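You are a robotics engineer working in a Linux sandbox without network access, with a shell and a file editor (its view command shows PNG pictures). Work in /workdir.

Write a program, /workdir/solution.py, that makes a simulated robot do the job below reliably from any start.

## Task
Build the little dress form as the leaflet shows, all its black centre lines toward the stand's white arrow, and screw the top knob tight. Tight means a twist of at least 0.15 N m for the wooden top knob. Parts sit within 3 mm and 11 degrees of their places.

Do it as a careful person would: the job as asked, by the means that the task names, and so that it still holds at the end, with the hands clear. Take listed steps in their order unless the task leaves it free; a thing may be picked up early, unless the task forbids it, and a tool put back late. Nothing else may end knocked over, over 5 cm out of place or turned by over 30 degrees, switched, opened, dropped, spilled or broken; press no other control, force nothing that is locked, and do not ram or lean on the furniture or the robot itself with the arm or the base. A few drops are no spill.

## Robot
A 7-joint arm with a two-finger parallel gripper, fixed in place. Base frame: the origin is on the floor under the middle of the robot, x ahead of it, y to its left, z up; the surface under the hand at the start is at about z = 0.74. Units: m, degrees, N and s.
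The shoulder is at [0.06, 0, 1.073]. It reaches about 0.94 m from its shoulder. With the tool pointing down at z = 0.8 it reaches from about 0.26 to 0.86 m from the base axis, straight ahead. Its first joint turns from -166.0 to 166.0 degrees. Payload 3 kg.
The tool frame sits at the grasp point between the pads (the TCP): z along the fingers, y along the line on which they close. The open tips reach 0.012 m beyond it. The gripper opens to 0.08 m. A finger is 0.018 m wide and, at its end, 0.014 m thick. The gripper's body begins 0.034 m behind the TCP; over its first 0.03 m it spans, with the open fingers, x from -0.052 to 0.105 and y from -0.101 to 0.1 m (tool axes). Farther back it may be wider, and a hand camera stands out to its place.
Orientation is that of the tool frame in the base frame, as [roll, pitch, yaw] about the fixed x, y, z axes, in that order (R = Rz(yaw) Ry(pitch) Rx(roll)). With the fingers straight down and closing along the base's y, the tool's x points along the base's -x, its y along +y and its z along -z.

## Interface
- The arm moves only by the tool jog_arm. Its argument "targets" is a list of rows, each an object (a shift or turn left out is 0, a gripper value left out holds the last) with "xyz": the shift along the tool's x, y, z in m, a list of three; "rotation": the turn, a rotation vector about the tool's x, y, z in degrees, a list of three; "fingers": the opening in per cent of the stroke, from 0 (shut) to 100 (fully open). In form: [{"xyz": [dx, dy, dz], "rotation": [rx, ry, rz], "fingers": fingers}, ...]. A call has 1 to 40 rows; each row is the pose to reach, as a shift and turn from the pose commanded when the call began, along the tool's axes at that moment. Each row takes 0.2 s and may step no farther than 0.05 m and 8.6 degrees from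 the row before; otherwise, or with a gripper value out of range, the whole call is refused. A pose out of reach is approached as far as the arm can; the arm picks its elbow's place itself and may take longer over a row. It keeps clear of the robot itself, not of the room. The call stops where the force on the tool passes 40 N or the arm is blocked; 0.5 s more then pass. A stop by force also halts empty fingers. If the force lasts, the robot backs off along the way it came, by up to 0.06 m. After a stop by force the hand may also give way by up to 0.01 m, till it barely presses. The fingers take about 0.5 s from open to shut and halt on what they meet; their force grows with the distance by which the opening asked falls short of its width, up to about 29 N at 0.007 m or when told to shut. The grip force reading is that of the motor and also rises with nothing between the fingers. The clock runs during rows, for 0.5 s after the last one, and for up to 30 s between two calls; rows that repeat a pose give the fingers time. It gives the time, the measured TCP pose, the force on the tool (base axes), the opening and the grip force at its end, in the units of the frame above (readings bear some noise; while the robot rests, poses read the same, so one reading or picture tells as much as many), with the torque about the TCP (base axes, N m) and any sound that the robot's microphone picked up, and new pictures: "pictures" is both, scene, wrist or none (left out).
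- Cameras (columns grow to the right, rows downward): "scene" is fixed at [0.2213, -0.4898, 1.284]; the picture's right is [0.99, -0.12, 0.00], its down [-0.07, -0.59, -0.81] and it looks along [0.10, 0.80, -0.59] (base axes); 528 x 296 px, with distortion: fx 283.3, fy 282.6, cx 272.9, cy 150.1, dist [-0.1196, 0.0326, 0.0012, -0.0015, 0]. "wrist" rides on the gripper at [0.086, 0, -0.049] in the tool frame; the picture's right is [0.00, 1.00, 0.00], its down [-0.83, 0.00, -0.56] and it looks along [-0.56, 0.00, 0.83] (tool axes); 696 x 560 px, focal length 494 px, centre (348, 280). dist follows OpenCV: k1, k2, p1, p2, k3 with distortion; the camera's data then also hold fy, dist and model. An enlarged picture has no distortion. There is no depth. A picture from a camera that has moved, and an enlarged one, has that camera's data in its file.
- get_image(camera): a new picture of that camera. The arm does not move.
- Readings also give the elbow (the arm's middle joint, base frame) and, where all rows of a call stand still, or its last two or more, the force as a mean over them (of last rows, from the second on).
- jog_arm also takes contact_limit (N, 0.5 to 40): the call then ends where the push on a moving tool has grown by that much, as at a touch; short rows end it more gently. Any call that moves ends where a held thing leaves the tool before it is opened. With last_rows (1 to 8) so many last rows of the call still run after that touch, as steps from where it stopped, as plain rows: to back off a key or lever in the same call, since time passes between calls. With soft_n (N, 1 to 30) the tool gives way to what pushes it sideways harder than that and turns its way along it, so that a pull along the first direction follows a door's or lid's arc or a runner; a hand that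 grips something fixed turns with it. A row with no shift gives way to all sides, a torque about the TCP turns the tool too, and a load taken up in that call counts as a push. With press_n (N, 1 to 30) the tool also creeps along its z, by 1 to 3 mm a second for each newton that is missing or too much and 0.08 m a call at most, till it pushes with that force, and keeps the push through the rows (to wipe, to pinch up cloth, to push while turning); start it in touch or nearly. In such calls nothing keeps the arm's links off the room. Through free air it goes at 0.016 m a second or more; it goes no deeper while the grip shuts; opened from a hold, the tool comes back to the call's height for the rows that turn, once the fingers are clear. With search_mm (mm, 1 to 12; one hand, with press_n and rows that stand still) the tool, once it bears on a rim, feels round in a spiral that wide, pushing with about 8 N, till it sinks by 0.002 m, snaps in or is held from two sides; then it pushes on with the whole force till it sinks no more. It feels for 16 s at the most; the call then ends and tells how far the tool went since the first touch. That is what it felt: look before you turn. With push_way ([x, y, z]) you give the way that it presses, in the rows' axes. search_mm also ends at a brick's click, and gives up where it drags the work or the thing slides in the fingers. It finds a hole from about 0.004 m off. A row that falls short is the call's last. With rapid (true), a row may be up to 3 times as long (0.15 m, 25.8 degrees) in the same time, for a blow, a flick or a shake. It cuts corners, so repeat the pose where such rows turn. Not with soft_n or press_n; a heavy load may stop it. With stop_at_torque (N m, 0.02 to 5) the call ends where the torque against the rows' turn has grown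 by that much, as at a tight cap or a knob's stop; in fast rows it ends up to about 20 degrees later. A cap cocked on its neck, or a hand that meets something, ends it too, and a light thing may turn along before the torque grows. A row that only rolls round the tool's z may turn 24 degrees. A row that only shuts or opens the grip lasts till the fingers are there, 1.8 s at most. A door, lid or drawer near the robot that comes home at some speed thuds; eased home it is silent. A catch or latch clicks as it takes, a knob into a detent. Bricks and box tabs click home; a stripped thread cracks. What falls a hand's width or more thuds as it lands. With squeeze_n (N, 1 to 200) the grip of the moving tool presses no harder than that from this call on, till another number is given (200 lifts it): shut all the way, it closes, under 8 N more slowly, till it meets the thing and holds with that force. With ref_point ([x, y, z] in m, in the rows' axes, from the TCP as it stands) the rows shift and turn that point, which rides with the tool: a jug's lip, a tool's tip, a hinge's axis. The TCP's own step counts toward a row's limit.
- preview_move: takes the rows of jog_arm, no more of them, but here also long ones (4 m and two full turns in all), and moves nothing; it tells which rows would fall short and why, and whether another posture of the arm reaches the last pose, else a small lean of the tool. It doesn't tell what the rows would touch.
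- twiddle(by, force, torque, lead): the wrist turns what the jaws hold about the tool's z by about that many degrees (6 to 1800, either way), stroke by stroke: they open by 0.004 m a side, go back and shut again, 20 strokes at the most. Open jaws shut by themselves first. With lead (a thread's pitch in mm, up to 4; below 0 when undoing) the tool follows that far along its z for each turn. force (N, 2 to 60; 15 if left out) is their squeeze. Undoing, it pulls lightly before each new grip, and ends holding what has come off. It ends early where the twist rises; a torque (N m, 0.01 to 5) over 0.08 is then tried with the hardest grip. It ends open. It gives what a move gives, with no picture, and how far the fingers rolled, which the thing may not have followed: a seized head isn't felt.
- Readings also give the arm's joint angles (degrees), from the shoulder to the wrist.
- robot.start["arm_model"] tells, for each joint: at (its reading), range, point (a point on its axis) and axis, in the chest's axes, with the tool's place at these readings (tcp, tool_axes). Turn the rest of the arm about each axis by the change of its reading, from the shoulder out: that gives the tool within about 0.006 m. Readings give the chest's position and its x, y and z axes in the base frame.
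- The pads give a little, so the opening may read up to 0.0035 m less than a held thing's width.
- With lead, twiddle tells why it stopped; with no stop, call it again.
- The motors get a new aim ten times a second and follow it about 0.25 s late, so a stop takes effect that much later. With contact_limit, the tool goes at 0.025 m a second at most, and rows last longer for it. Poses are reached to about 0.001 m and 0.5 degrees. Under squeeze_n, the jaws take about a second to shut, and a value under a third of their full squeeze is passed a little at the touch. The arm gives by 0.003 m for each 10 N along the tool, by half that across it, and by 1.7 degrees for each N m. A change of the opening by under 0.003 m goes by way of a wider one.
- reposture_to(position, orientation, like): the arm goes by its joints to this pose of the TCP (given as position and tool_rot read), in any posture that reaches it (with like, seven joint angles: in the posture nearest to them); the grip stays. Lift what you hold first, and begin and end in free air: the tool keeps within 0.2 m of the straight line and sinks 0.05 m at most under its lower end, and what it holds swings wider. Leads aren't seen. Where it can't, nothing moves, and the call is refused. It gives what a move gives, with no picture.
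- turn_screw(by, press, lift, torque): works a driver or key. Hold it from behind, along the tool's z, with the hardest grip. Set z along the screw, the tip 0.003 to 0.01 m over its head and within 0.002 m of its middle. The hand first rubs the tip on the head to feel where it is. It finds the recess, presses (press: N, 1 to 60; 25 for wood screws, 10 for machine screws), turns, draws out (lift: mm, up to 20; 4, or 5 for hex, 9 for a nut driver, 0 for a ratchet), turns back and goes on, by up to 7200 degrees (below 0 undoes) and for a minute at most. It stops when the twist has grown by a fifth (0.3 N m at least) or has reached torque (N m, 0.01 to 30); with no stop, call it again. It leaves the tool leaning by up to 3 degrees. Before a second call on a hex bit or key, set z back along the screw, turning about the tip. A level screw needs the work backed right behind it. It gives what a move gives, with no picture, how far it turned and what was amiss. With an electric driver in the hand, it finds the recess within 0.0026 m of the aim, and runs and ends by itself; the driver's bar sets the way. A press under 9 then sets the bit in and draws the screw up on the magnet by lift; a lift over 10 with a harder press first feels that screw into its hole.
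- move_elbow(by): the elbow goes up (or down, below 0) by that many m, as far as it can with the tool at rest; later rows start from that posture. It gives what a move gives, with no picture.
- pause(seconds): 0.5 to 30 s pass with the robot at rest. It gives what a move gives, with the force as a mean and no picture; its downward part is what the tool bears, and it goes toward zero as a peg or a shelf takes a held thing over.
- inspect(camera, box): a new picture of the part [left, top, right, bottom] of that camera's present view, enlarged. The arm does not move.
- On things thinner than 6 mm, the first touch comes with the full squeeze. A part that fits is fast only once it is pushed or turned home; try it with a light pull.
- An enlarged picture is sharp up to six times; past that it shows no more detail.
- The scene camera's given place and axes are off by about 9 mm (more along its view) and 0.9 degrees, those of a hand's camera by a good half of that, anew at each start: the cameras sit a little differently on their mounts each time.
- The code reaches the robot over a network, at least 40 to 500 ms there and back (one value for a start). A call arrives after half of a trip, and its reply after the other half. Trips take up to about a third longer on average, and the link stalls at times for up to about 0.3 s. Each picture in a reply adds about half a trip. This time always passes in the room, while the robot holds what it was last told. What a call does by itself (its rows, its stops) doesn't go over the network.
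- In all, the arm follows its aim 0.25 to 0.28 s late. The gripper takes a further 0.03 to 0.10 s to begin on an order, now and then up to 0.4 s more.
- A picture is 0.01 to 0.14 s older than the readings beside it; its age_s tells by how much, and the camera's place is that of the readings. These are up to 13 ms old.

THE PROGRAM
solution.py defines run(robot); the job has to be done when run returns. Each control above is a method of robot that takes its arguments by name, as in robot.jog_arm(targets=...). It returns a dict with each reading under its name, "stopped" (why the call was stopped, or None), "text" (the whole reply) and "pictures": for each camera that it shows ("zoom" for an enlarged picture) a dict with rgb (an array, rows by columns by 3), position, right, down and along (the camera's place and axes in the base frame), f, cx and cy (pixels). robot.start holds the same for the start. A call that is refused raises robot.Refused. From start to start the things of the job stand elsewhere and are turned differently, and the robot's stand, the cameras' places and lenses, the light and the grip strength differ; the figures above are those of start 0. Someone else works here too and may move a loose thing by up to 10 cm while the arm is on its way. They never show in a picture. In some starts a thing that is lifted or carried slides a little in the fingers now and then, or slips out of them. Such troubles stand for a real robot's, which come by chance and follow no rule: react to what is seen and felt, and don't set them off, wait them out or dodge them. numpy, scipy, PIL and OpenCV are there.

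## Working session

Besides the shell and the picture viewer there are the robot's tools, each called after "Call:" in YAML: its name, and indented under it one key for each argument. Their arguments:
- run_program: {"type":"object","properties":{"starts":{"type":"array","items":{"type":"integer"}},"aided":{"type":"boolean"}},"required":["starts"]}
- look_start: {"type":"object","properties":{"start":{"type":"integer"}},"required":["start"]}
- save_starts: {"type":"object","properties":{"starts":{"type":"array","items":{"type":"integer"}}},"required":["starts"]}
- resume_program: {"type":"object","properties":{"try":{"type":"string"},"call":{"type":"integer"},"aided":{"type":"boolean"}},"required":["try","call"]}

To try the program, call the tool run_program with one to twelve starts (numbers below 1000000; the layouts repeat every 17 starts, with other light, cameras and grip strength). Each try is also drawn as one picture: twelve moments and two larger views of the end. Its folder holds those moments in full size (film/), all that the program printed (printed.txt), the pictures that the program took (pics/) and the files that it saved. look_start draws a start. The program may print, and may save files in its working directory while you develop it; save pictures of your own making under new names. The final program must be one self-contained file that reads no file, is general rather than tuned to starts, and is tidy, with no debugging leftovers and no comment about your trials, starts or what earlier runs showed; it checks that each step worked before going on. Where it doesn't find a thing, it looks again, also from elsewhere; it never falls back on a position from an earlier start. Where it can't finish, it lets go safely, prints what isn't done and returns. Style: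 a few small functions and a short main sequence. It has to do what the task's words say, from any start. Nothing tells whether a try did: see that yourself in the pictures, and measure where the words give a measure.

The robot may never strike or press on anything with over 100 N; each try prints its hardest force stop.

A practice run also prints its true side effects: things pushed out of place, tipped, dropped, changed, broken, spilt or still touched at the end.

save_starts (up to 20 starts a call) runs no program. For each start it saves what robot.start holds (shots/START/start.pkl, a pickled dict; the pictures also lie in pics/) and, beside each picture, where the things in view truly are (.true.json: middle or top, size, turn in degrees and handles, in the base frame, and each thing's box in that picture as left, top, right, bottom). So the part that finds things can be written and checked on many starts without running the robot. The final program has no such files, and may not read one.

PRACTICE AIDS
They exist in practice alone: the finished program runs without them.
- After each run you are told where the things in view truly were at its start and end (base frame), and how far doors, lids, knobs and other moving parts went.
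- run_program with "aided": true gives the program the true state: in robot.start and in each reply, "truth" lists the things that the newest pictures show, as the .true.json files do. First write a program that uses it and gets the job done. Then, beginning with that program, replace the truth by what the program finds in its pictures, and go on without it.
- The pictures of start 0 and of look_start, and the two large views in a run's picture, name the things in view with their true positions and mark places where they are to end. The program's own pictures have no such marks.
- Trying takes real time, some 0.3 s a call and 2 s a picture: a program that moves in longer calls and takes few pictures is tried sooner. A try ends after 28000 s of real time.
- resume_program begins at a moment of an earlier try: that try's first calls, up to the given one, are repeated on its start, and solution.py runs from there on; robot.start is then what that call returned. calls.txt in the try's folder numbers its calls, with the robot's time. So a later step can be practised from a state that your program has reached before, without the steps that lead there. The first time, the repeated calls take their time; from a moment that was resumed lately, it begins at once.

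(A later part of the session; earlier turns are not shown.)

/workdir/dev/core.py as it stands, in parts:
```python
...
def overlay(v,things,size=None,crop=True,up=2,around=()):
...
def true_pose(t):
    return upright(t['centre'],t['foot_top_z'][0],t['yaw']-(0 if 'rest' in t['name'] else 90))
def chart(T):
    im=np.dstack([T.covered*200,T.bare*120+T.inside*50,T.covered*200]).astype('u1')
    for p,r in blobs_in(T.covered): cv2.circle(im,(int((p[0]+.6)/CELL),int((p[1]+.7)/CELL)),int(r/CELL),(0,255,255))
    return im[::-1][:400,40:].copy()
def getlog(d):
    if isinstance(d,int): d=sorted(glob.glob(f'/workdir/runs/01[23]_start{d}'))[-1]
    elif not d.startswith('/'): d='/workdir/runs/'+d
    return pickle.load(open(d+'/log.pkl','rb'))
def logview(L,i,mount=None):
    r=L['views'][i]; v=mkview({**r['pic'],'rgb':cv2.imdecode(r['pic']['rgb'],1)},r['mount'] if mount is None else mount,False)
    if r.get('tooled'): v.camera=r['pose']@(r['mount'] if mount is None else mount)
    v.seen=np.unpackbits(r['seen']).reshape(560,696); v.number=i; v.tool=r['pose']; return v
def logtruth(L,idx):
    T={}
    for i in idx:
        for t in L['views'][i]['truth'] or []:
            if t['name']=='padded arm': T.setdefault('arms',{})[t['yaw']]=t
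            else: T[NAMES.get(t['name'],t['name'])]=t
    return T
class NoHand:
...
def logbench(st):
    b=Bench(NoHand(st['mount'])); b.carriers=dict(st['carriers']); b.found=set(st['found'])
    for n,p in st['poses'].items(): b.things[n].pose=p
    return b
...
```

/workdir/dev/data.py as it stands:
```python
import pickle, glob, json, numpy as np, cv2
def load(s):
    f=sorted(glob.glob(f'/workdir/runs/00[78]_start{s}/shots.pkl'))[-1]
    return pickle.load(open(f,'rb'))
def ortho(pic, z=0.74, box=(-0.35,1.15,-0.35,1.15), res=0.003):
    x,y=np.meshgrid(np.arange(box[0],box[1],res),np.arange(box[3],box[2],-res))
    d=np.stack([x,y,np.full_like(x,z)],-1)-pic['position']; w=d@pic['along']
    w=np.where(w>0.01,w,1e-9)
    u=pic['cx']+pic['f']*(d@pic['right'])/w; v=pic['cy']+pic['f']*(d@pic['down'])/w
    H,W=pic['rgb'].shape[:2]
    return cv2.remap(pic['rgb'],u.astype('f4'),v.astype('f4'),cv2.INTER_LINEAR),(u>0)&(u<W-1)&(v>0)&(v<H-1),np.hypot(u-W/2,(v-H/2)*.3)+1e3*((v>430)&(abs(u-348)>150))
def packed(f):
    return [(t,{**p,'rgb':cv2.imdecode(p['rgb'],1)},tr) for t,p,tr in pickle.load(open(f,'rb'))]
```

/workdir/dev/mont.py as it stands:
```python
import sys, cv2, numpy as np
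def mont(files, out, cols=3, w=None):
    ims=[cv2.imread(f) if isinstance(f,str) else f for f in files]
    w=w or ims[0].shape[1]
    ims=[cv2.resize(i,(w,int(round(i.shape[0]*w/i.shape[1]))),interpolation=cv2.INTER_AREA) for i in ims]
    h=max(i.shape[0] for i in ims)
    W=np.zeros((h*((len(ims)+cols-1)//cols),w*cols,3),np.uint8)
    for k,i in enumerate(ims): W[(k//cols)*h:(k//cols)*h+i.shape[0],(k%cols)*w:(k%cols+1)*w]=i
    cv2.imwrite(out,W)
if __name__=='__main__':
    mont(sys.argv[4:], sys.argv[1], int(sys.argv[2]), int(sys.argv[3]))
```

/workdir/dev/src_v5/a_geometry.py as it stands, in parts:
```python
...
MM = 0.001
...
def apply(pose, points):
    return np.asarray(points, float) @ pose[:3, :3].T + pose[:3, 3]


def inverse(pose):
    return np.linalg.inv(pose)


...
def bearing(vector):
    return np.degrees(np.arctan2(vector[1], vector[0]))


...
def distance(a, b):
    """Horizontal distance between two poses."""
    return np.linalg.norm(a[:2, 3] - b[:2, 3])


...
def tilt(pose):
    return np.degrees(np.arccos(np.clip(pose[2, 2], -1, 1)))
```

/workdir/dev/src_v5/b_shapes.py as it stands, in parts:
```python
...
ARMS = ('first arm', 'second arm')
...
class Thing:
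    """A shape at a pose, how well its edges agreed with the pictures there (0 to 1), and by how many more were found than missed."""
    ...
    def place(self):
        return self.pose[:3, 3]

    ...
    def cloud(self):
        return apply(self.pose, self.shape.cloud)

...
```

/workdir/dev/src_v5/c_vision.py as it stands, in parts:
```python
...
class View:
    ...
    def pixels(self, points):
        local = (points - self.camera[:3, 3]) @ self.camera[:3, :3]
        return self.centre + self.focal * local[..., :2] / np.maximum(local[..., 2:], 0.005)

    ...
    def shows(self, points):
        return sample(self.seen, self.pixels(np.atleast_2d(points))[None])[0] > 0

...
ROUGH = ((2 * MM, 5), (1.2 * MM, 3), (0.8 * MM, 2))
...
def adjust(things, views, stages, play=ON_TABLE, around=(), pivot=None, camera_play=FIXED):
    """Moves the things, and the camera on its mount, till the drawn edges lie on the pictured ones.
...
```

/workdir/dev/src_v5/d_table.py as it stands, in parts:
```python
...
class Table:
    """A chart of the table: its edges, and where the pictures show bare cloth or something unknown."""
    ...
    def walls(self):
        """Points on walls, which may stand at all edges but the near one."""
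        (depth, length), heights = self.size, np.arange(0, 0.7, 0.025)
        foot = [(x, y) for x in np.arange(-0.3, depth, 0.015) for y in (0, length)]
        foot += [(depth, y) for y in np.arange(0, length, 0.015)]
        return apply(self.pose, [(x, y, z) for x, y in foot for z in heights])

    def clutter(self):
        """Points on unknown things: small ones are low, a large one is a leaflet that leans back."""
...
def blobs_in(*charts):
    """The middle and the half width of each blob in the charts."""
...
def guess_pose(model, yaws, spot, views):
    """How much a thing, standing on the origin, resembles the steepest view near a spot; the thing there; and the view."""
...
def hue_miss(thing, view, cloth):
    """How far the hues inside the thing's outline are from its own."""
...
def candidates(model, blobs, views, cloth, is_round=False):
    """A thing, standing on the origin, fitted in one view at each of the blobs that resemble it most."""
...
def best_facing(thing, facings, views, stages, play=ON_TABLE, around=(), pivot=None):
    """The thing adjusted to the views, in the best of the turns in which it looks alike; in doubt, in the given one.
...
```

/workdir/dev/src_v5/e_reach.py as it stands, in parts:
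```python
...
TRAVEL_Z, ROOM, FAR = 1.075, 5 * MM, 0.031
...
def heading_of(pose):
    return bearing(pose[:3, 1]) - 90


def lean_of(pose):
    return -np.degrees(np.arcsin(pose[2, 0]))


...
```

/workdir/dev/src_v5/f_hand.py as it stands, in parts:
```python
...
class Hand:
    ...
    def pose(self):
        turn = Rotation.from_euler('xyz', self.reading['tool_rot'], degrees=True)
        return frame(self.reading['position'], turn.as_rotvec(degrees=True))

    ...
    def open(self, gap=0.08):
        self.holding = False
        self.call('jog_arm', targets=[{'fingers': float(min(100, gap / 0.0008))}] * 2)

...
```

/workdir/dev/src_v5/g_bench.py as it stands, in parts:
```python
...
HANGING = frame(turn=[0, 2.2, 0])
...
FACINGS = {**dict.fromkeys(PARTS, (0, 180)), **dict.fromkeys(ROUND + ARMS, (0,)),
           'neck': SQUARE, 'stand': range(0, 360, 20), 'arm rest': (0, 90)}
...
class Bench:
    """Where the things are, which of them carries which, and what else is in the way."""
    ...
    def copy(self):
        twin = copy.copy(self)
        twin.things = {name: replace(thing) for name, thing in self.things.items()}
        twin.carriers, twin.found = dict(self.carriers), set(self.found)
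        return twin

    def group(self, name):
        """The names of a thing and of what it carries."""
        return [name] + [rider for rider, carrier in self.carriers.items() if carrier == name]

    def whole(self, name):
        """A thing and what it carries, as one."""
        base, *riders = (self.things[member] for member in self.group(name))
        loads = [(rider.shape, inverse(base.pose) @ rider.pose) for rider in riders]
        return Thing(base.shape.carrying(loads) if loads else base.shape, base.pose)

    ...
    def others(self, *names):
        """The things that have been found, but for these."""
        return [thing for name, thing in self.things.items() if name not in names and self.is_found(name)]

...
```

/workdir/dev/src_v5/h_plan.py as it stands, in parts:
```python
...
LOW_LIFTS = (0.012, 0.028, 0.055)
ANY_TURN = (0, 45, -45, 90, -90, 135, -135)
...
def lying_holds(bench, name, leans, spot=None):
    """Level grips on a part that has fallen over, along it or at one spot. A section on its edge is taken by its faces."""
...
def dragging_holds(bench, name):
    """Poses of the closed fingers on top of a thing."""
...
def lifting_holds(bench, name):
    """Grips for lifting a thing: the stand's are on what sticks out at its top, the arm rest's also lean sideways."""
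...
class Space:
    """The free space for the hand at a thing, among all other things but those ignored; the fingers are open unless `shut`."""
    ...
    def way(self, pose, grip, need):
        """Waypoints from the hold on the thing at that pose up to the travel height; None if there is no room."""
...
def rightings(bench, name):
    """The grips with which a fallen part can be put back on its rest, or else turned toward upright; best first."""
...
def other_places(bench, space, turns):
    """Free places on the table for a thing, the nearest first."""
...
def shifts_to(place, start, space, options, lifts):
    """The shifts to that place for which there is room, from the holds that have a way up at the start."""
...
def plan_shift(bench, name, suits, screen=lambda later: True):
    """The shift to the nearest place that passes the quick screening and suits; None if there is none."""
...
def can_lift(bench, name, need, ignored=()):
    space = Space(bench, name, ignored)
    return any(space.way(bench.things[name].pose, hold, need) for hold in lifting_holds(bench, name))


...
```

View /workdir/runs/047_start156/pics/000_scene.png

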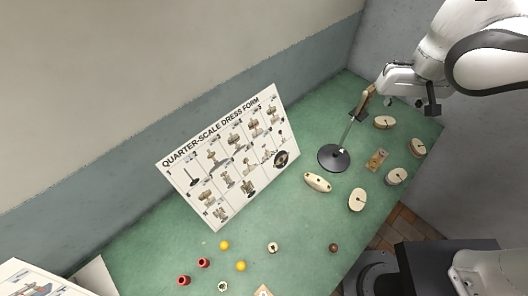

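```bash
cd /workdir && head -40 runs/047_start156/printed.txt | cut -c1-200; cat > dev/s1.py <<'EOF'
exec(open('/workdir/dev/core.py').read())
L=getlog('047_start156'); e=[e for e in L['events'] if e['kind']=='survey'][0]; st=e['before']
print(st['found'], st['carriers'])
V=[logview(L,i,st['mount']) for i in e['views']]; T=logtruth(L,e['views'])
print(T['ring rest'])
b=Bench(NoHand(st['mount']))
for views in (V[:9],V):
    table=Table(views); blobs=blobs_in(table.covered)
    print([(np.round(p[:2]*1e3),round(w*1e3)) for p,w in blobs])
    model=Thing(b.whole('ring rest').shape,np.eye(4))
    half_width = min(np.ptp(model.cloud[model.cloud[:, 2] < 0.02, :2], axis=0)) / 2
    G=[g for spot,width in blobs if .3<width/half_width<1.7 if (g:=guess_pose(model,range(0,360,12),spot,views))]
    G.sort(key=lambda g: hue_miss(*g[1:],table.cloth)-g[0])
    for l,t,v in G[:7]:
        hm=hue_miss(t,v,table.cloth); p=t.place.copy(); adjust([t],[v],ROUGH[:2]); print(round(l,2),round(hm,2),np.round(p*1e3),v.number,np.round(t.place*1e3),round(bearing(t.pose[:,0])),round(t.agreement,2),round(hue_miss(t,v,table.cloth),2))
    for t in candidates(model,blobs,views,table.cloth):
        t=best_facing(t,(0,180),views,ROUGH); print('cand',np.round(t.place*1e3),round(bearing(t.pose[:,0])),t.agreement)
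t=Thing(model.shape,true_pose(T['ring rest']))
mont([overlay(v,[t],300) for v in V if v.shows(t.place)[0]][:12],'m.png',4)
EOF
python3 dev/s1.py
```

```text
SLIPS {'rib': 17, 'shoulder': 23, 'neck': 17, 'first arm': 10}
  mount [1.91 4.77 9.37] [ 0.34 -0.06 -0.13] 9 views [0.69]
  e0 #26 confirm brass ring v[6, 7, 8] ok 0.58 (455.3,252.9,748.0) yaw -44.7 tilt 0.0 step [-0.3 -0.1  0. ] [0. 0. 0.] | err [0.3 0.9] dz 0.0 dyaw -89.7 ttilt 0
  e1 #26 confirm steel ring v[6, 7, 8] ok 0.54 (504.7,202.5,748.0) yaw -44.7 tilt 0.0 step [ 0.7 -1.1  0. ] [0. 0. 0.] | err [-0.3 -0.5] dz 0.0 dyaw -89.7 ttilt 0
  e2 #26 confirm first arm v[6, 7, 8] ok 0.69 (708.1,267.0,900.0) yaw 132.7 tilt 2.2 step [-0.  0. -0.] [ 0.   0.  -0.2] | err [-0.5  0.4] dz 0.0 dyaw -0.3 ttilt 3
  e3 #26 confirm second arm v[6, 7, 8] ok 0.61 (731.4,241.9,900.0) yaw -46.6 tilt 2.3 step [ 0.3  0.  -0. ] [-0.   0.1  0.6] | err [ 0.  -0.3] dz -0.0 dyaw 0.4 ttilt 3
  missing False
  e4 #39 confirm brass ring v[10, 11, 12] ok 0.56 (455.0,252.6,748.0) yaw -44.7 tilt 0.0 step [ 0.  -0.4  0. ] [0. 0. 0.] | err [0.  0.6] dz 0.0 dyaw -89.7 ttilt 0
  e5 #39 confirm steel ring v[10, 11, 12] ok 0.57 (504.5,202.4,748.0) yaw -44.7 tilt 0.0 step [-0.1 -0.2  0. ] [0. 0. 0.] | err [-0.5 -0.6] dz 0.0 dyaw -89.7 ttilt 0
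  e6 #39 confirm first arm v[10, 11, 12] ok 0.68 (707.9,267.0,900.0) yaw 132.3 tilt 2.2 step [0.1 0.1 0. ] [ 0.  -0.  -0.4] | err [-0.6  0.4] dz -0.0 dyaw -0.7 ttilt 3
  e7 #39 confirm second arm v[10, 11, 12] ok 0.61 (731.6,241.7,900.0) yaw -46.8 tilt 2.4 step [0.2 0.  0. ] [ 0.   0.1 -0.2] | err [ 0.  -0.4] dz -0.0 dyaw 0.2 ttilt 3
  missing False
  e8 #50 confirm brass ring v[13, 14, 15] ok 0.56 (455.2,252.7,748.0) yaw -44.7 tilt 0.0 step [0.  0.2 0. ] [0. 0. 0.] | err [0.2 0.7] dz 0.0 dyaw -89.7 ttilt 0
  e9 #50 confirm steel ring v[13, 14, 15] ok 0.57 (504.7,202.5,748.0) yaw -44.7 tilt 0.0 step [0.1 0.2 0. ] [0. 0. 0.] | err [-0.3 -0.5] dz 0.0 dyaw -89.7 ttilt 0
  e10 #50 confirm first arm v[13, 14, 15] ok 0.67 (707.9,267.2,900.0) yaw 132.4 tilt 2.3 step [ 0.2 -0.1 -0. ] [-0.   0.1  0.1] | err [-0.6  0.5] dz -0.0 dyaw -0.6 ttilt 3
  e11 #50 confirm second arm v[13, 14, 15] ok 0.61 (731.8,241.7,900.0) yaw -46.1 tilt 2.5 step [ 0.1  0.1 -0. ] [-0.2  0.1  0.6] | err [ 0.1 -0.3] dz -0.0 dyaw 0.9 ttilt 3
  missing False
  mount [2.15 4.96 7.32] [ 0.23 -0.09 -0.14] 16 views [0.75, 0.69, 0.74, 0.8, 0.68, 0.77, 0.76, 0.8, 0.79]
  e12 survey 53s table (663.7,-165.5,740.0) yaw 45.1 tilt 0.0 [0.588 1.455]
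brass ring: it, or the stand, is not to be seen
Not done: brass ring, hip, waist, rib, chest, shoulder, neck, steel ring, knob, first arm, second arm.
                                                                                                                                                                                                        
{'knob', 'rib', 'chest', 'waist', 'shoulder', 'arm rest', 'neck', 'hip', 'ring rest'} {'brass ring': 'ring rest', 'steel ring': 'ring rest', 'first arm': 'arm rest', 'second arm': 'arm rest'}
{'name': 'ring rest', 'centre': [0.478, 0.229, 0.744], 'size': [0.125, 0.044, 0.008], 'yaw': -45.0, 'tilt': 0, 'foot_top_z': [0.74, 0.748]}
[(array([492., 680.]), 96), (array([388., 760.]), 79), (array([500., 404.]), 43), (array([-80., 916.]), 36), (array([664., 156.]), 31), (array([724., 256.]), 30), (array([392., 192.]), 27), (array([308., 356.]), 26), (array([532.,  48.]), 26), (array([380., 496.]), 22), (array([460., 252.]), 20), (array([  6., 648.]), 18), (array([ 52., 924.]), 14), (array([100., 856.]), 13), (array([152., 648.]), 12), (array([100., 740.]), 12), (array([156., 796.]), 12), (array([152., 460.]), 9), (array([ 44., 784.]), 9), (array([-24., 720.]), 8), (array([ -8., 836.]), 7), (array([-72., 772.]), 6), (array([-188.,  824.]), 6)]
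0.78 0.08 [477. 231. 740.] 1 [478. 229. 740.] -45 0.77 0.07
0.68 0.24 [ -6. 643. 740.] 3 [ -9. 641. 740.] -134 0.32 0.24
0.65 0.26 [  7. 662. 740.] 3 [  8. 659. 740.] 43 0.31 0.25
0.62 0.23 [375. 496. 740.] 7 [375. 495. 740.] 60 0.24 0.23
0.59 0.22 [701. 286. 740.] 5 [700. 286. 740.] -42 0.21 0.21
0.59 0.22 [656. 142. 740.] 5 [652. 142. 740.] -91 0.14 0.22
0.59 0.25 [316. 353. 740.] 1 [318. 355. 740.] -26 0.13 0.25
cand [478. 229. 740.] -45 0.7454726925325502
cand [ -9. 641. 740.] 45 0.3284742220564501
cand [  7. 660. 740.] -135 0.3217318465748186
[(array([408., 764.]), 98), (array([392., 780.]), 98), (array([474., 700.]), 96), (array([-80., 916.]), 36), (array([500., 396.]), 34), (array([724., 256.]), 30), (array([664., 156.]), 29), (array([396., 184.]), 26), (array([532.,  48.]), 26), (array([308., 356.]), 25), (array([464., 440.]), 23), (array([376., 488.]), 22), (array([460., 252.]), 19), (array([  6., 648.]), 15), (array([100., 740.]), 12), (array([ 52., 900.]), 12), (array([ 56., 924.]), 12), (array([156., 796.]), 12), (array([-232.,  852.]), 11), (array([152., 648.]), 11), (array([104., 848.]), 11), (array([148., 460.]), 8), (array([ -8., 836.]), 7), (array([-72., 772.]), 6), (array([-24., 724.]), 6), (array([ 44., 788.]), 6)]
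0.76 0.11 [479. 230. 740.] 11 [478. 230. 740.] -45 0.81 0.1
0.68 0.23 [ -6. 643. 740.] 3 [ -9. 641. 740.] -134 0.32 0.23
0.59 0.21 [701. 286. 740.] 5 [700. 286. 740.] -42 0.21 0.2
0.62 0.24 [379. 498. 740.] 7 [379. 496. 740.] 53 0.21 0.24
0.59 0.23 [656. 142. 740.] 5 [652. 142. 740.] -91 0.14 0.23
0.59 0.25 [316. 353. 740.] 1 [318. 355. 740.] -26 0.13 0.26
0.56 0.24 [384. 205. 740.] 11 [382. 206. 740.] 110 0.13 0.24
cand [478. 229. 740.] -45 0.7411664814069404
cand [ -9. 642. 740.] 44 0.29713946173644284
```

```bash
cd /workdir && cat > dev/s1.py <<'EOF'
exec(open('/workdir/dev/core.py').read())
L=getlog('047_start156'); e=[e for e in L['events'] if e['kind']=='survey'][0]; st=e['before']
V=[logview(L,i,st['mount']) for i in e['views']]; T=logtruth(L,e['views'])
print(T['stand'])
b=Bench(NoHand(st['mount']))
for views in (V[:9],V):
    table=Table(views); blobs=blobs_in(table.covered)
    model=Thing(b.whole('stand').shape,np.eye(4))
    half_width = min(np.ptp(model.cloud[model.cloud[:, 2] < 0.02, :2], axis=0)) / 2
    G=[g for spot,width in blobs if .3<width/half_width<1.7 if (g:=guess_pose(model,range(0,360,12),spot,views))]
    G.sort(key=lambda g: hue_miss(*g[1:],table.cloth)-g[0])
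    for l,t,v in G[:7]:
        hm=hue_miss(t,v,table.cloth); p=t.place.copy(); adjust([t],[v],ROUGH[:2]); print(round(l,2),round(hm,2),np.round(p*1e3),v.number,np.round(t.place*1e3),round(bearing(t.pose[:,0])),round(t.agreement,2),round(hue_miss(t,v,table.cloth),2))
    for t in candidates(model,blobs,views,table.cloth):
        t=best_facing(t,FACINGS['stand'],views,ROUGH); print('cand',np.round(t.place*1e3),round(bearing(t.pose[:,0])),t.agreement)
t=Thing(model.shape,true_pose(T['stand']))
mont([overlay(v,[t],330) for v in V if v.shows(t.place)[0]][:7]+[cv2.resize(chart(Table(V[:9]))[:400,:400],(330,330))],'m.png',4)
EOF
python3 dev/s1.py
```

```text
{'name': 'form stand', 'centre': [0.48, 0.41, 0.864], 'size': [0.132, 0.132, 0.249], 'yaw': 41.0, 'tilt': 0, 'foot_top_z': [0.74, 0.989]}
0.6 0.05 [490. 395. 740.] 6 [480. 409. 740.] -57 0.24 0.05
0.15 0.08 [439. 651. 740.] 4 [441. 654. 740.] 3 0.1 0.07
0.14 0.08 [326. 743. 740.] 4 [324. 741. 740.] -65 0.08 0.1
0.31 0.25 [351. 504. 740.] 7 [346. 506. 740.] -73 0.12 0.26
0.3 0.25 [640. 143. 740.] 5 [635. 143. 740.] 40 0.14 0.26
0.23 0.26 [425. 206. 740.] 0 [423. 203. 740.] 47 0.16 0.25
0.26 0.33 [710. 296. 740.] 5 [716. 295. 740.] -67 0.13 0.33
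0.58 0.04 [490. 395. 740.] 6 [480. 409. 740.] -49 0.23 0.04
0.51 0.04 [488. 428. 740.] 7 [482. 417. 740.] 92 0.21 0.04
0.17 0.07 [467. 654. 740.] 14 [466. 654. 740.] 113 0.11 0.07
0.15 0.07 [347. 750. 740.] 4 [350. 751. 740.] -54 0.08 0.07
0.13 0.07 [345. 748. 740.] 4 [348. 748. 740.] -54 0.09 0.07
0.31 0.26 [349. 506. 740.] 7 [343. 506. 740.] -59 0.12 0.28
0.3 0.26 [640. 143. 740.] 5 [635. 143. 740.] 40 0.14 0.26
```

View /workdir/m.png

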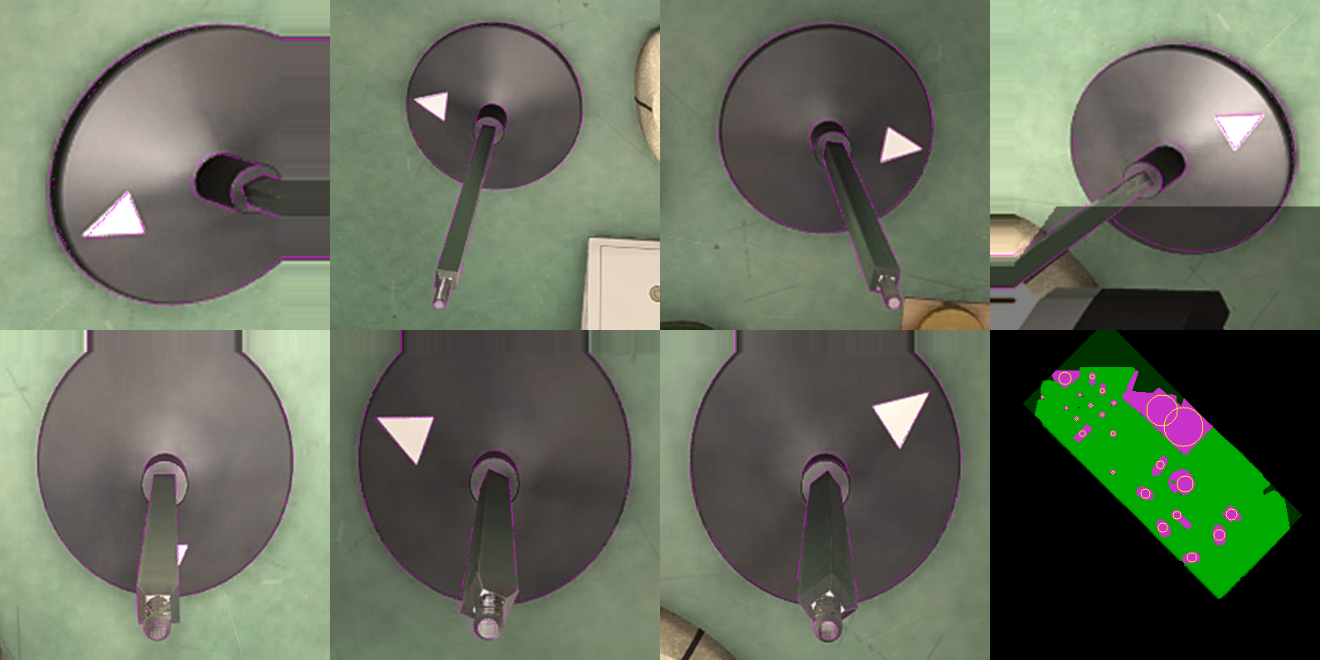

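```bash
cd /workdir && for s in 153 155 159 154 157; do echo "== $s"; grep -A2 "^STRAY" runs/047_start$s/printed.txt | grep -v "^  e\|^--\|missing" | tail -4 | cut -c1-170; done; cat > dev/s2.py <<'EOF'
exec(open('/workdir/dev/core.py').read())
out=[]
for s,n in ((153,'second arm'),(155,'second arm'),(159,'hip'),(154,'brass ring'),(157,'steel ring'),(161,'ring rest')):
    L=getlog(f'047_start{s}'); E=[e for e in L['events'] if e['kind']=='survey']; e=E[-3 if s in(153,155,159,161) else -1]; st=e['before']; b=logbench(st)
    V=[logview(L,i,st['mount']) for i in e['views']]; T=logtruth(L,e['views'])
    p=b.things[n].middle if s not in (154,157) else np.array(T[n]['centre'])
    if s in (154,157): print(T[n],T['ring rest'])
    V=[v for v in V if v.shows(p)[0]]; V.sort(key=lambda v: np.linalg.norm(v.pixels(p)-[348,250])+500*np.linalg.norm(v.camera[:3,3]-p))
    for v in V[:2]:
        im=overlay(v,[],None,False,1); c=v.pixels(p); r=90 if s in (154,157) else 330
        out.append(cv2.resize(cv2.getRectSubPix(im,(r,r) if r<100 else (420,420),(float(c[0]),float(c[1]))),(330,330),interpolation=cv2.INTER_CUBIC))
mont(out,'m.png',4)
EOF
python3 dev/s2.py
```

```text
== 153
   truth [0.203, 0.427, 0.755] 0
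STRAY second arm True (542.2,379.3,747.5) yaw -122.4 tilt 87.8 mid [573. 331. 751.]
   truth [0.732, 0.202, 0.835] 3
   truth [0.588, 0.331, 0.748] 88
== 155
   truth [0.229, 0.652, 0.75] 0
STRAY second arm True (665.3,433.8,745.4) yaw -153.7 tilt 87.4 mid [667. 377. 751.]
   truth [0.735, 0.206, 0.835] 3
   truth [0.679, 0.369, 0.748] 88
== 159
STRAY hip True (410.4,489.6,740.0) yaw 45.1 tilt 0.0 mid [411. 490. 760.]
   truth [0.41, 0.489, 0.758] 0
STRAY hip True (522.3,636.4,762.6) yaw 151.1 tilt 76.0 mid [504. 643. 767.]
   truth [0.509, 0.641, 0.768] 98
== 154
STRAY brass ring False (694.5,311.7,748.0) yaw -58.6 tilt 0.0 mid [694. 312. 753.]
   truth [0.678, 0.312, 0.75] 15
STRAY brass ring False (694.4,311.6,748.0) yaw -58.6 tilt 0.0 mid [694. 312. 753.]
   truth [0.678, 0.312, 0.75] 15
== 157
STRAY steel ring False (419.0,418.6,748.0) yaw -22.2 tilt 0.0 mid [419. 418. 753.]
   truth [0.328, 0.453, 0.745] 0
STRAY steel ring False (419.0,418.6,748.0) yaw -22.2 tilt 0.0 mid [419. 418. 753.]
   truth [0.328, 0.453, 0.745] 0
{'name': 'brass seat ring', 'centre': [0.678, 0.312, 0.75], 'size': [0.045, 0.045, 0.006], 'yaw': 146.0, 'tilt': 15, 'foot_top_z': [0.738, 0.761]} {'name': 'ring rest', 'centre': [0.711, 0.284, 0.744], 'size': [0.125, 0.044, 0.008], 'yaw': -59.0, 'tilt': 0, 'foot_top_z': [0.74, 0.748]}
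{'name': 'steel neck ring', 'centre': [0.328, 0.453, 0.745], 'size': [0.03, 0.03, 0.006], 'yaw': -121.0, 'tilt': 0, 'foot_top_z': [0.742, 0.748]} {'name': 'ring rest', 'centre': [0.384, 0.433, 0.744], 'size': [0.125, 0.044, 0.008], 'yaw': -22.0, 'tilt': 0, 'foot_top_z': [0.74, 0.748]}
```

View /workdir/m.png

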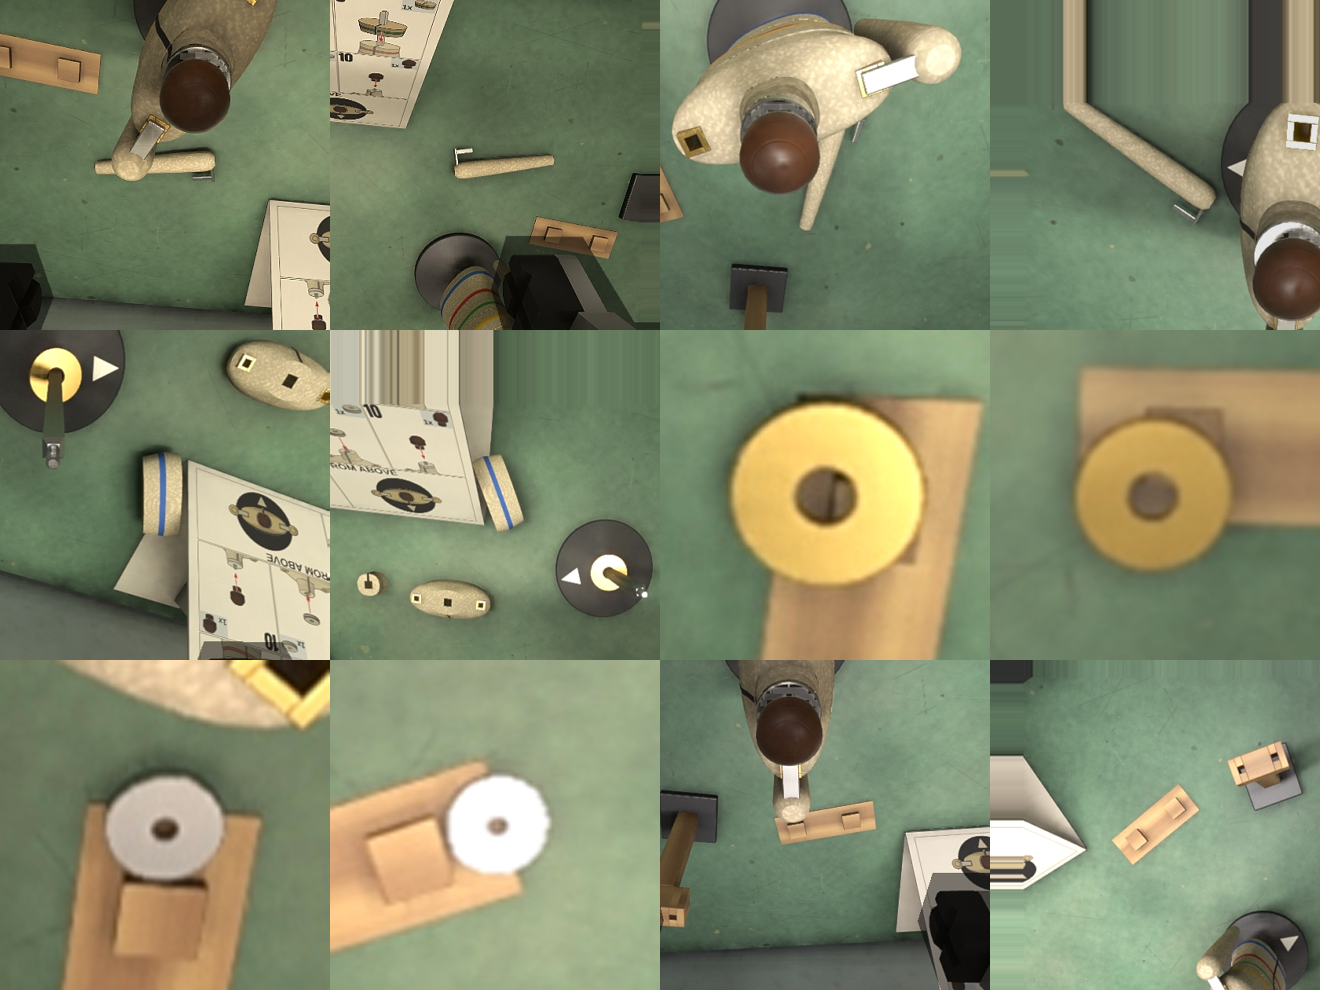

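```bash
cd /workdir && cat > dev/s3.py <<'EOF'
exec(open('/workdir/dev/core.py').read())
def state(run,k):
    L=getlog(run); E=[e for e in L['events'] if e['kind']=='survey']; e=E[k]; st=e['before']; b=logbench(st); b.homes=dict(st['homes'])
    V=[logview(L,i,st['mount']) for i in e['views']]
    b.table=Table(V,b.others()); b.hand.walls=b.table.walls(); b.fixtures=np.vstack([b.hand.walls,b.table.clutter()]); return b
def pp(p): return f"({p[0,3]*1e3:.0f},{p[1,3]*1e3:.0f},{p[2,3]*1e3:.0f}) yaw {bearing(p[:,0]):.0f} tilt {tilt(p):.0f}"
if __name__=='__main__' and len(sys.argv)>1:
  for s,n in ((153,'second arm'),(155,'second arm'),(159,'hip'),(161,'ring rest')):
    b=state(f'047_start{s}',-3); print('==',s,pp(b.things[n].pose),'stand',pp(b.things['stand'].pose),'rest',pp(b.things['arm rest'].pose))
    sp=Space(b,n); H=lifting_holds(b,n); print('lift holds',len(H),sum(bool(sp.way(b.things[n].pose,h,ROOM)) for h in H), 'w/o rest',can_lift(b,n,ROOM,b.group('arm rest')),'w/o stand',can_lift(b,n,ROOM,b.group('stand')))
    sp=Space(b,n,shut=True); H=dragging_holds(b,n); print('drag holds',len(H),sum(bool(sp.way(b.things[n].pose,h,ROOM)) for h in H))
    if n!='ring rest':
        R=list(rightings(b,n)); print('rightings',len(R),[(round(lean_of(b.things[n].pose@r.grip)),r.seat) for r in R][:8])
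        t0=time.time(); s=plan_shift(b,'stand',lambda l:True); print('stand shiftable',s and pp(s.place),time.time()-t0)
    if n in ARMS:
        print('grips',[(round(lean_of(b.things[n].pose@g)),round(lean_of(inverse(HANGING)@g)),round(g[2,2],2)) for g in lying_holds(b,n,(-40,-45,-35,-50,-30,27,-25),apply(b.things[n].pose,MM*np.array([17,0,3])))])
        t0=time.time(); s=plan_shift(b,'arm rest',lambda l:True); print('rest shiftable',s and pp(s.place),time.time()-t0)
        t0=time.time(); s=plan_shift(b,n,lambda l:True); print('arm shiftable',s and pp(s.place),time.time()-t0)
EOF
python3 dev/s3.py go
```

```text
== 153 (542,379,747) yaw -122 tilt 88 stand (431,225,740) yaw -73 tilt 0 rest (718,144,740) yaw 131 tilt 0
lift holds 81 3 w/o rest True w/o stand True
drag holds 0 0
rightings 1 [(-45, 0)]
stand shiftable (414,215,740) yaw -73 tilt 0 0.175123929977417
grips [(-40, 47, np.float64(-0.67)), (-45, 42, np.float64(-0.73)), (-35, 52, np.float64(-0.6)), (-30, -63, np.float64(0.47)), (-30, 57, np.float64(-0.53)), (27, -60, np.float64(-0.49)), (-25, -68, np.float64(0.39)), (-25, 62, np.float64(-0.46))]
rest shiftable (718,144,740) yaw 132 tilt 0 0.16151762008666992
arm shiftable (561,372,747) yaw -122 tilt 88 0.8273932933807373
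== 155 (665,434,745) yaw -154 tilt 87 stand (561,441,740) yaw -33 tilt 0 rest (712,191,740) yaw 121 tilt 0
lift holds 81 2 w/o rest True w/o stand True
drag holds 0 0
rightings 2 [(-40, 0), (-45, 0)]
stand shiftable (546,427,740) yaw -33 tilt 0 0.18478608131408691
grips [(-40, 47, np.float64(-0.68)), (-45, 42, np.float64(-0.74)), (-35, 52, np.float64(-0.61)), (-30, -63, np.float64(0.46)), (-30, 57, np.float64(-0.54)), (27, -60, np.float64(-0.49)), (-25, -68, np.float64(0.38)), (-25, 62, np.float64(-0.46))]
rest shiftable (712,191,740) yaw 121 tilt 0 0.1877286434173584
arm shiftable (685,436,745) yaw -154 tilt 87 0.8466598987579346
== 159 (523,637,763) yaw 151 tilt 76 stand (555,480,740) yaw 154 tilt 0 rest (682,379,740) yaw 121 tilt 0
lift holds 166 0 w/o rest False w/o stand False
drag holds 312 0
rightings 208 [(-24, 0), (24, 2), (30, 2), (-30, 0), (-18, 0), (18, 2), (-12, 0), (12, 2)]
stand shiftable (541,466,740) yaw 154 tilt 0 0.13824057579040527
== 161 (686,378,740) yaw -38 tilt 0 stand (544,186,740) yaw -47 tilt 0 rest (789,239,740) yaw 124 tilt 0
lift holds 0 0 w/o rest False w/o stand False
drag holds 120 24
```

```bash
cd /workdir && cat > dev/s4.py <<'EOF'
import sys; sys.argv=sys.argv[:1]
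exec(open('/workdir/dev/s3.py').read())
def one(s):
    n='second arm'; o=[]
    b=state(f'047_start{s}',-3); opts=list(rightings(b,n)); later=b.copy(); sp=Space(b,n); start=b.things[n].pose
    H=[(h,w) for h in lifting_holds(b,n) if (w:=sp.way(start,h,ROOM))]; o.append(str([(round(lean_of(start@h)),round(heading_of(start@h))) for h,w in H]))
    k=0;t0=time.time();good=0
    sp2=Space(b,n)
    for p in other_places(b,sp,ANY_TURN):
        k+=1
        if any(sp2.way(p,f.grip,ROOM) for f in opts):
            good+=1
            if good<12: o.append(f'{pp(p)} r={distance(Thing(sp.shape,p).pivot,b.things[n].pivot):.2f} way {[bool(sp.way(p,h,ROOM)) for h,w in H]} shift {bool(next(shifts_to(p,start,sp,H,LOW_LIFTS),None))}')
    o.append(f'{k} places {good} good {time.time()-t0:.0f}s'); return '\n'.join(o)
with Pool(2) as p: print('\n'.join(p.map(one,(153,155))))
b=state('047_start161',-3); print(b.homes.keys(), pp(b.homes['ring rest'])); sp=Space(b,'ring rest',shut=True); start=b.things['ring rest'].pose
H=[(h,w) for h in dragging_holds(b,'ring rest') if (w:=sp.way(start,h,ROOM))]
for p in other_places(b,sp,[0]):
    if distance(p,b.homes['ring rest'])<.045: print(pp(p),round(distance(p,b.homes['ring rest'])*1e3),sum(bool(sp.way(p,h,ROOM)) for h,w in H),bool(next(shifts_to(p,start,sp,H,[0]),None)))
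EOF
python3 dev/s4.py
```

```text
[(-28, -33), (28, -213), (-35, -33)]
(535,361,747) yaw -122 tilt 88 r=0.02 way [False, False, False] shift False
(511,355,747) yaw -122 tilt 88 r=0.04 way [False, False, False] shift False
(483,371,747) yaw -122 tilt 88 r=0.06 way [False, False, False] shift False
(463,389,747) yaw -122 tilt 88 r=0.08 way [False, False, False] shift False
(463,368,747) yaw -122 tilt 88 r=0.08 way [False, False, False] shift False
(468,348,747) yaw -122 tilt 88 r=0.08 way [False, False, False] shift False
(449,416,747) yaw -122 tilt 88 r=0.10 way [False, False, False] shift False
(443,391,747) yaw -122 tilt 88 r=0.10 way [False, False, False] shift False
(443,365,747) yaw -122 tilt 88 r=0.10 way [False, False, False] shift False
(421,428,747) yaw -122 tilt 88 r=0.13 way [False, False, False] shift False
(413,395,747) yaw -122 tilt 88 r=0.13 way [False, False, False] shift False
850 places 55 good 6s
[(-15, -64), (-22, -64)]
(607,207,745) yaw -19 tilt 87 r=0.13 way [False, False] shift False
(466,400,745) yaw -109 tilt 87 r=0.16 way [False, False] shift False
(476,359,745) yaw -109 tilt 87 r=0.16 way [False, False] shift False
(602,177,745) yaw -19 tilt 87 r=0.16 way [False, False] shift False
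(468,466,745) yaw -154 tilt 87 r=0.20 way [False, False] shift False
(808,333,745) yaw -109 tilt 87 r=0.20 way [False, False] shift False
(509,578,745) yaw -109 tilt 87 r=0.20 way [False, False] shift False
(427,396,745) yaw -109 tilt 87 r=0.20 way [False, False] shift False
(447,533,745) yaw -154 tilt 87 r=0.24 way [False, False] shift False
(429,473,745) yaw -154 tilt 87 r=0.24 way [False, False] shift False
(486,611,745) yaw -109 tilt 87 r=0.24 way [False, False] shift False
804 places 39 good 6s
dict_keys(['stand', 'waist', 'ring rest', 'arm rest']) (684,318,740) yaw -37 tilt 0
(677,361,740) yaw -38 tilt 0 43 9 True
(687,358,740) yaw -38 tilt 0 40 5 True
(697,361,740) yaw -38 tilt 0 45 5 True
(667,343,740) yaw -38 tilt 0 30 4 True
(687,338,740) yaw -38 tilt 0 20 1 True
(707,344,740) yaw -38 tilt 0 35 2 True
(657,326,740) yaw -38 tilt 0 27 0 False
(688,318,740) yaw -38 tilt 0 4 0 False
(717,327,740) yaw -38 tilt 0 35 0 False
(648,308,740) yaw -38 tilt 0 37 0 False
(667,300,740) yaw -38 tilt 0 24 0 False
(688,298,740) yaw -38 tilt 0 20 0 False
(662,281,740) yaw -38 tilt 0 43 0 False
```

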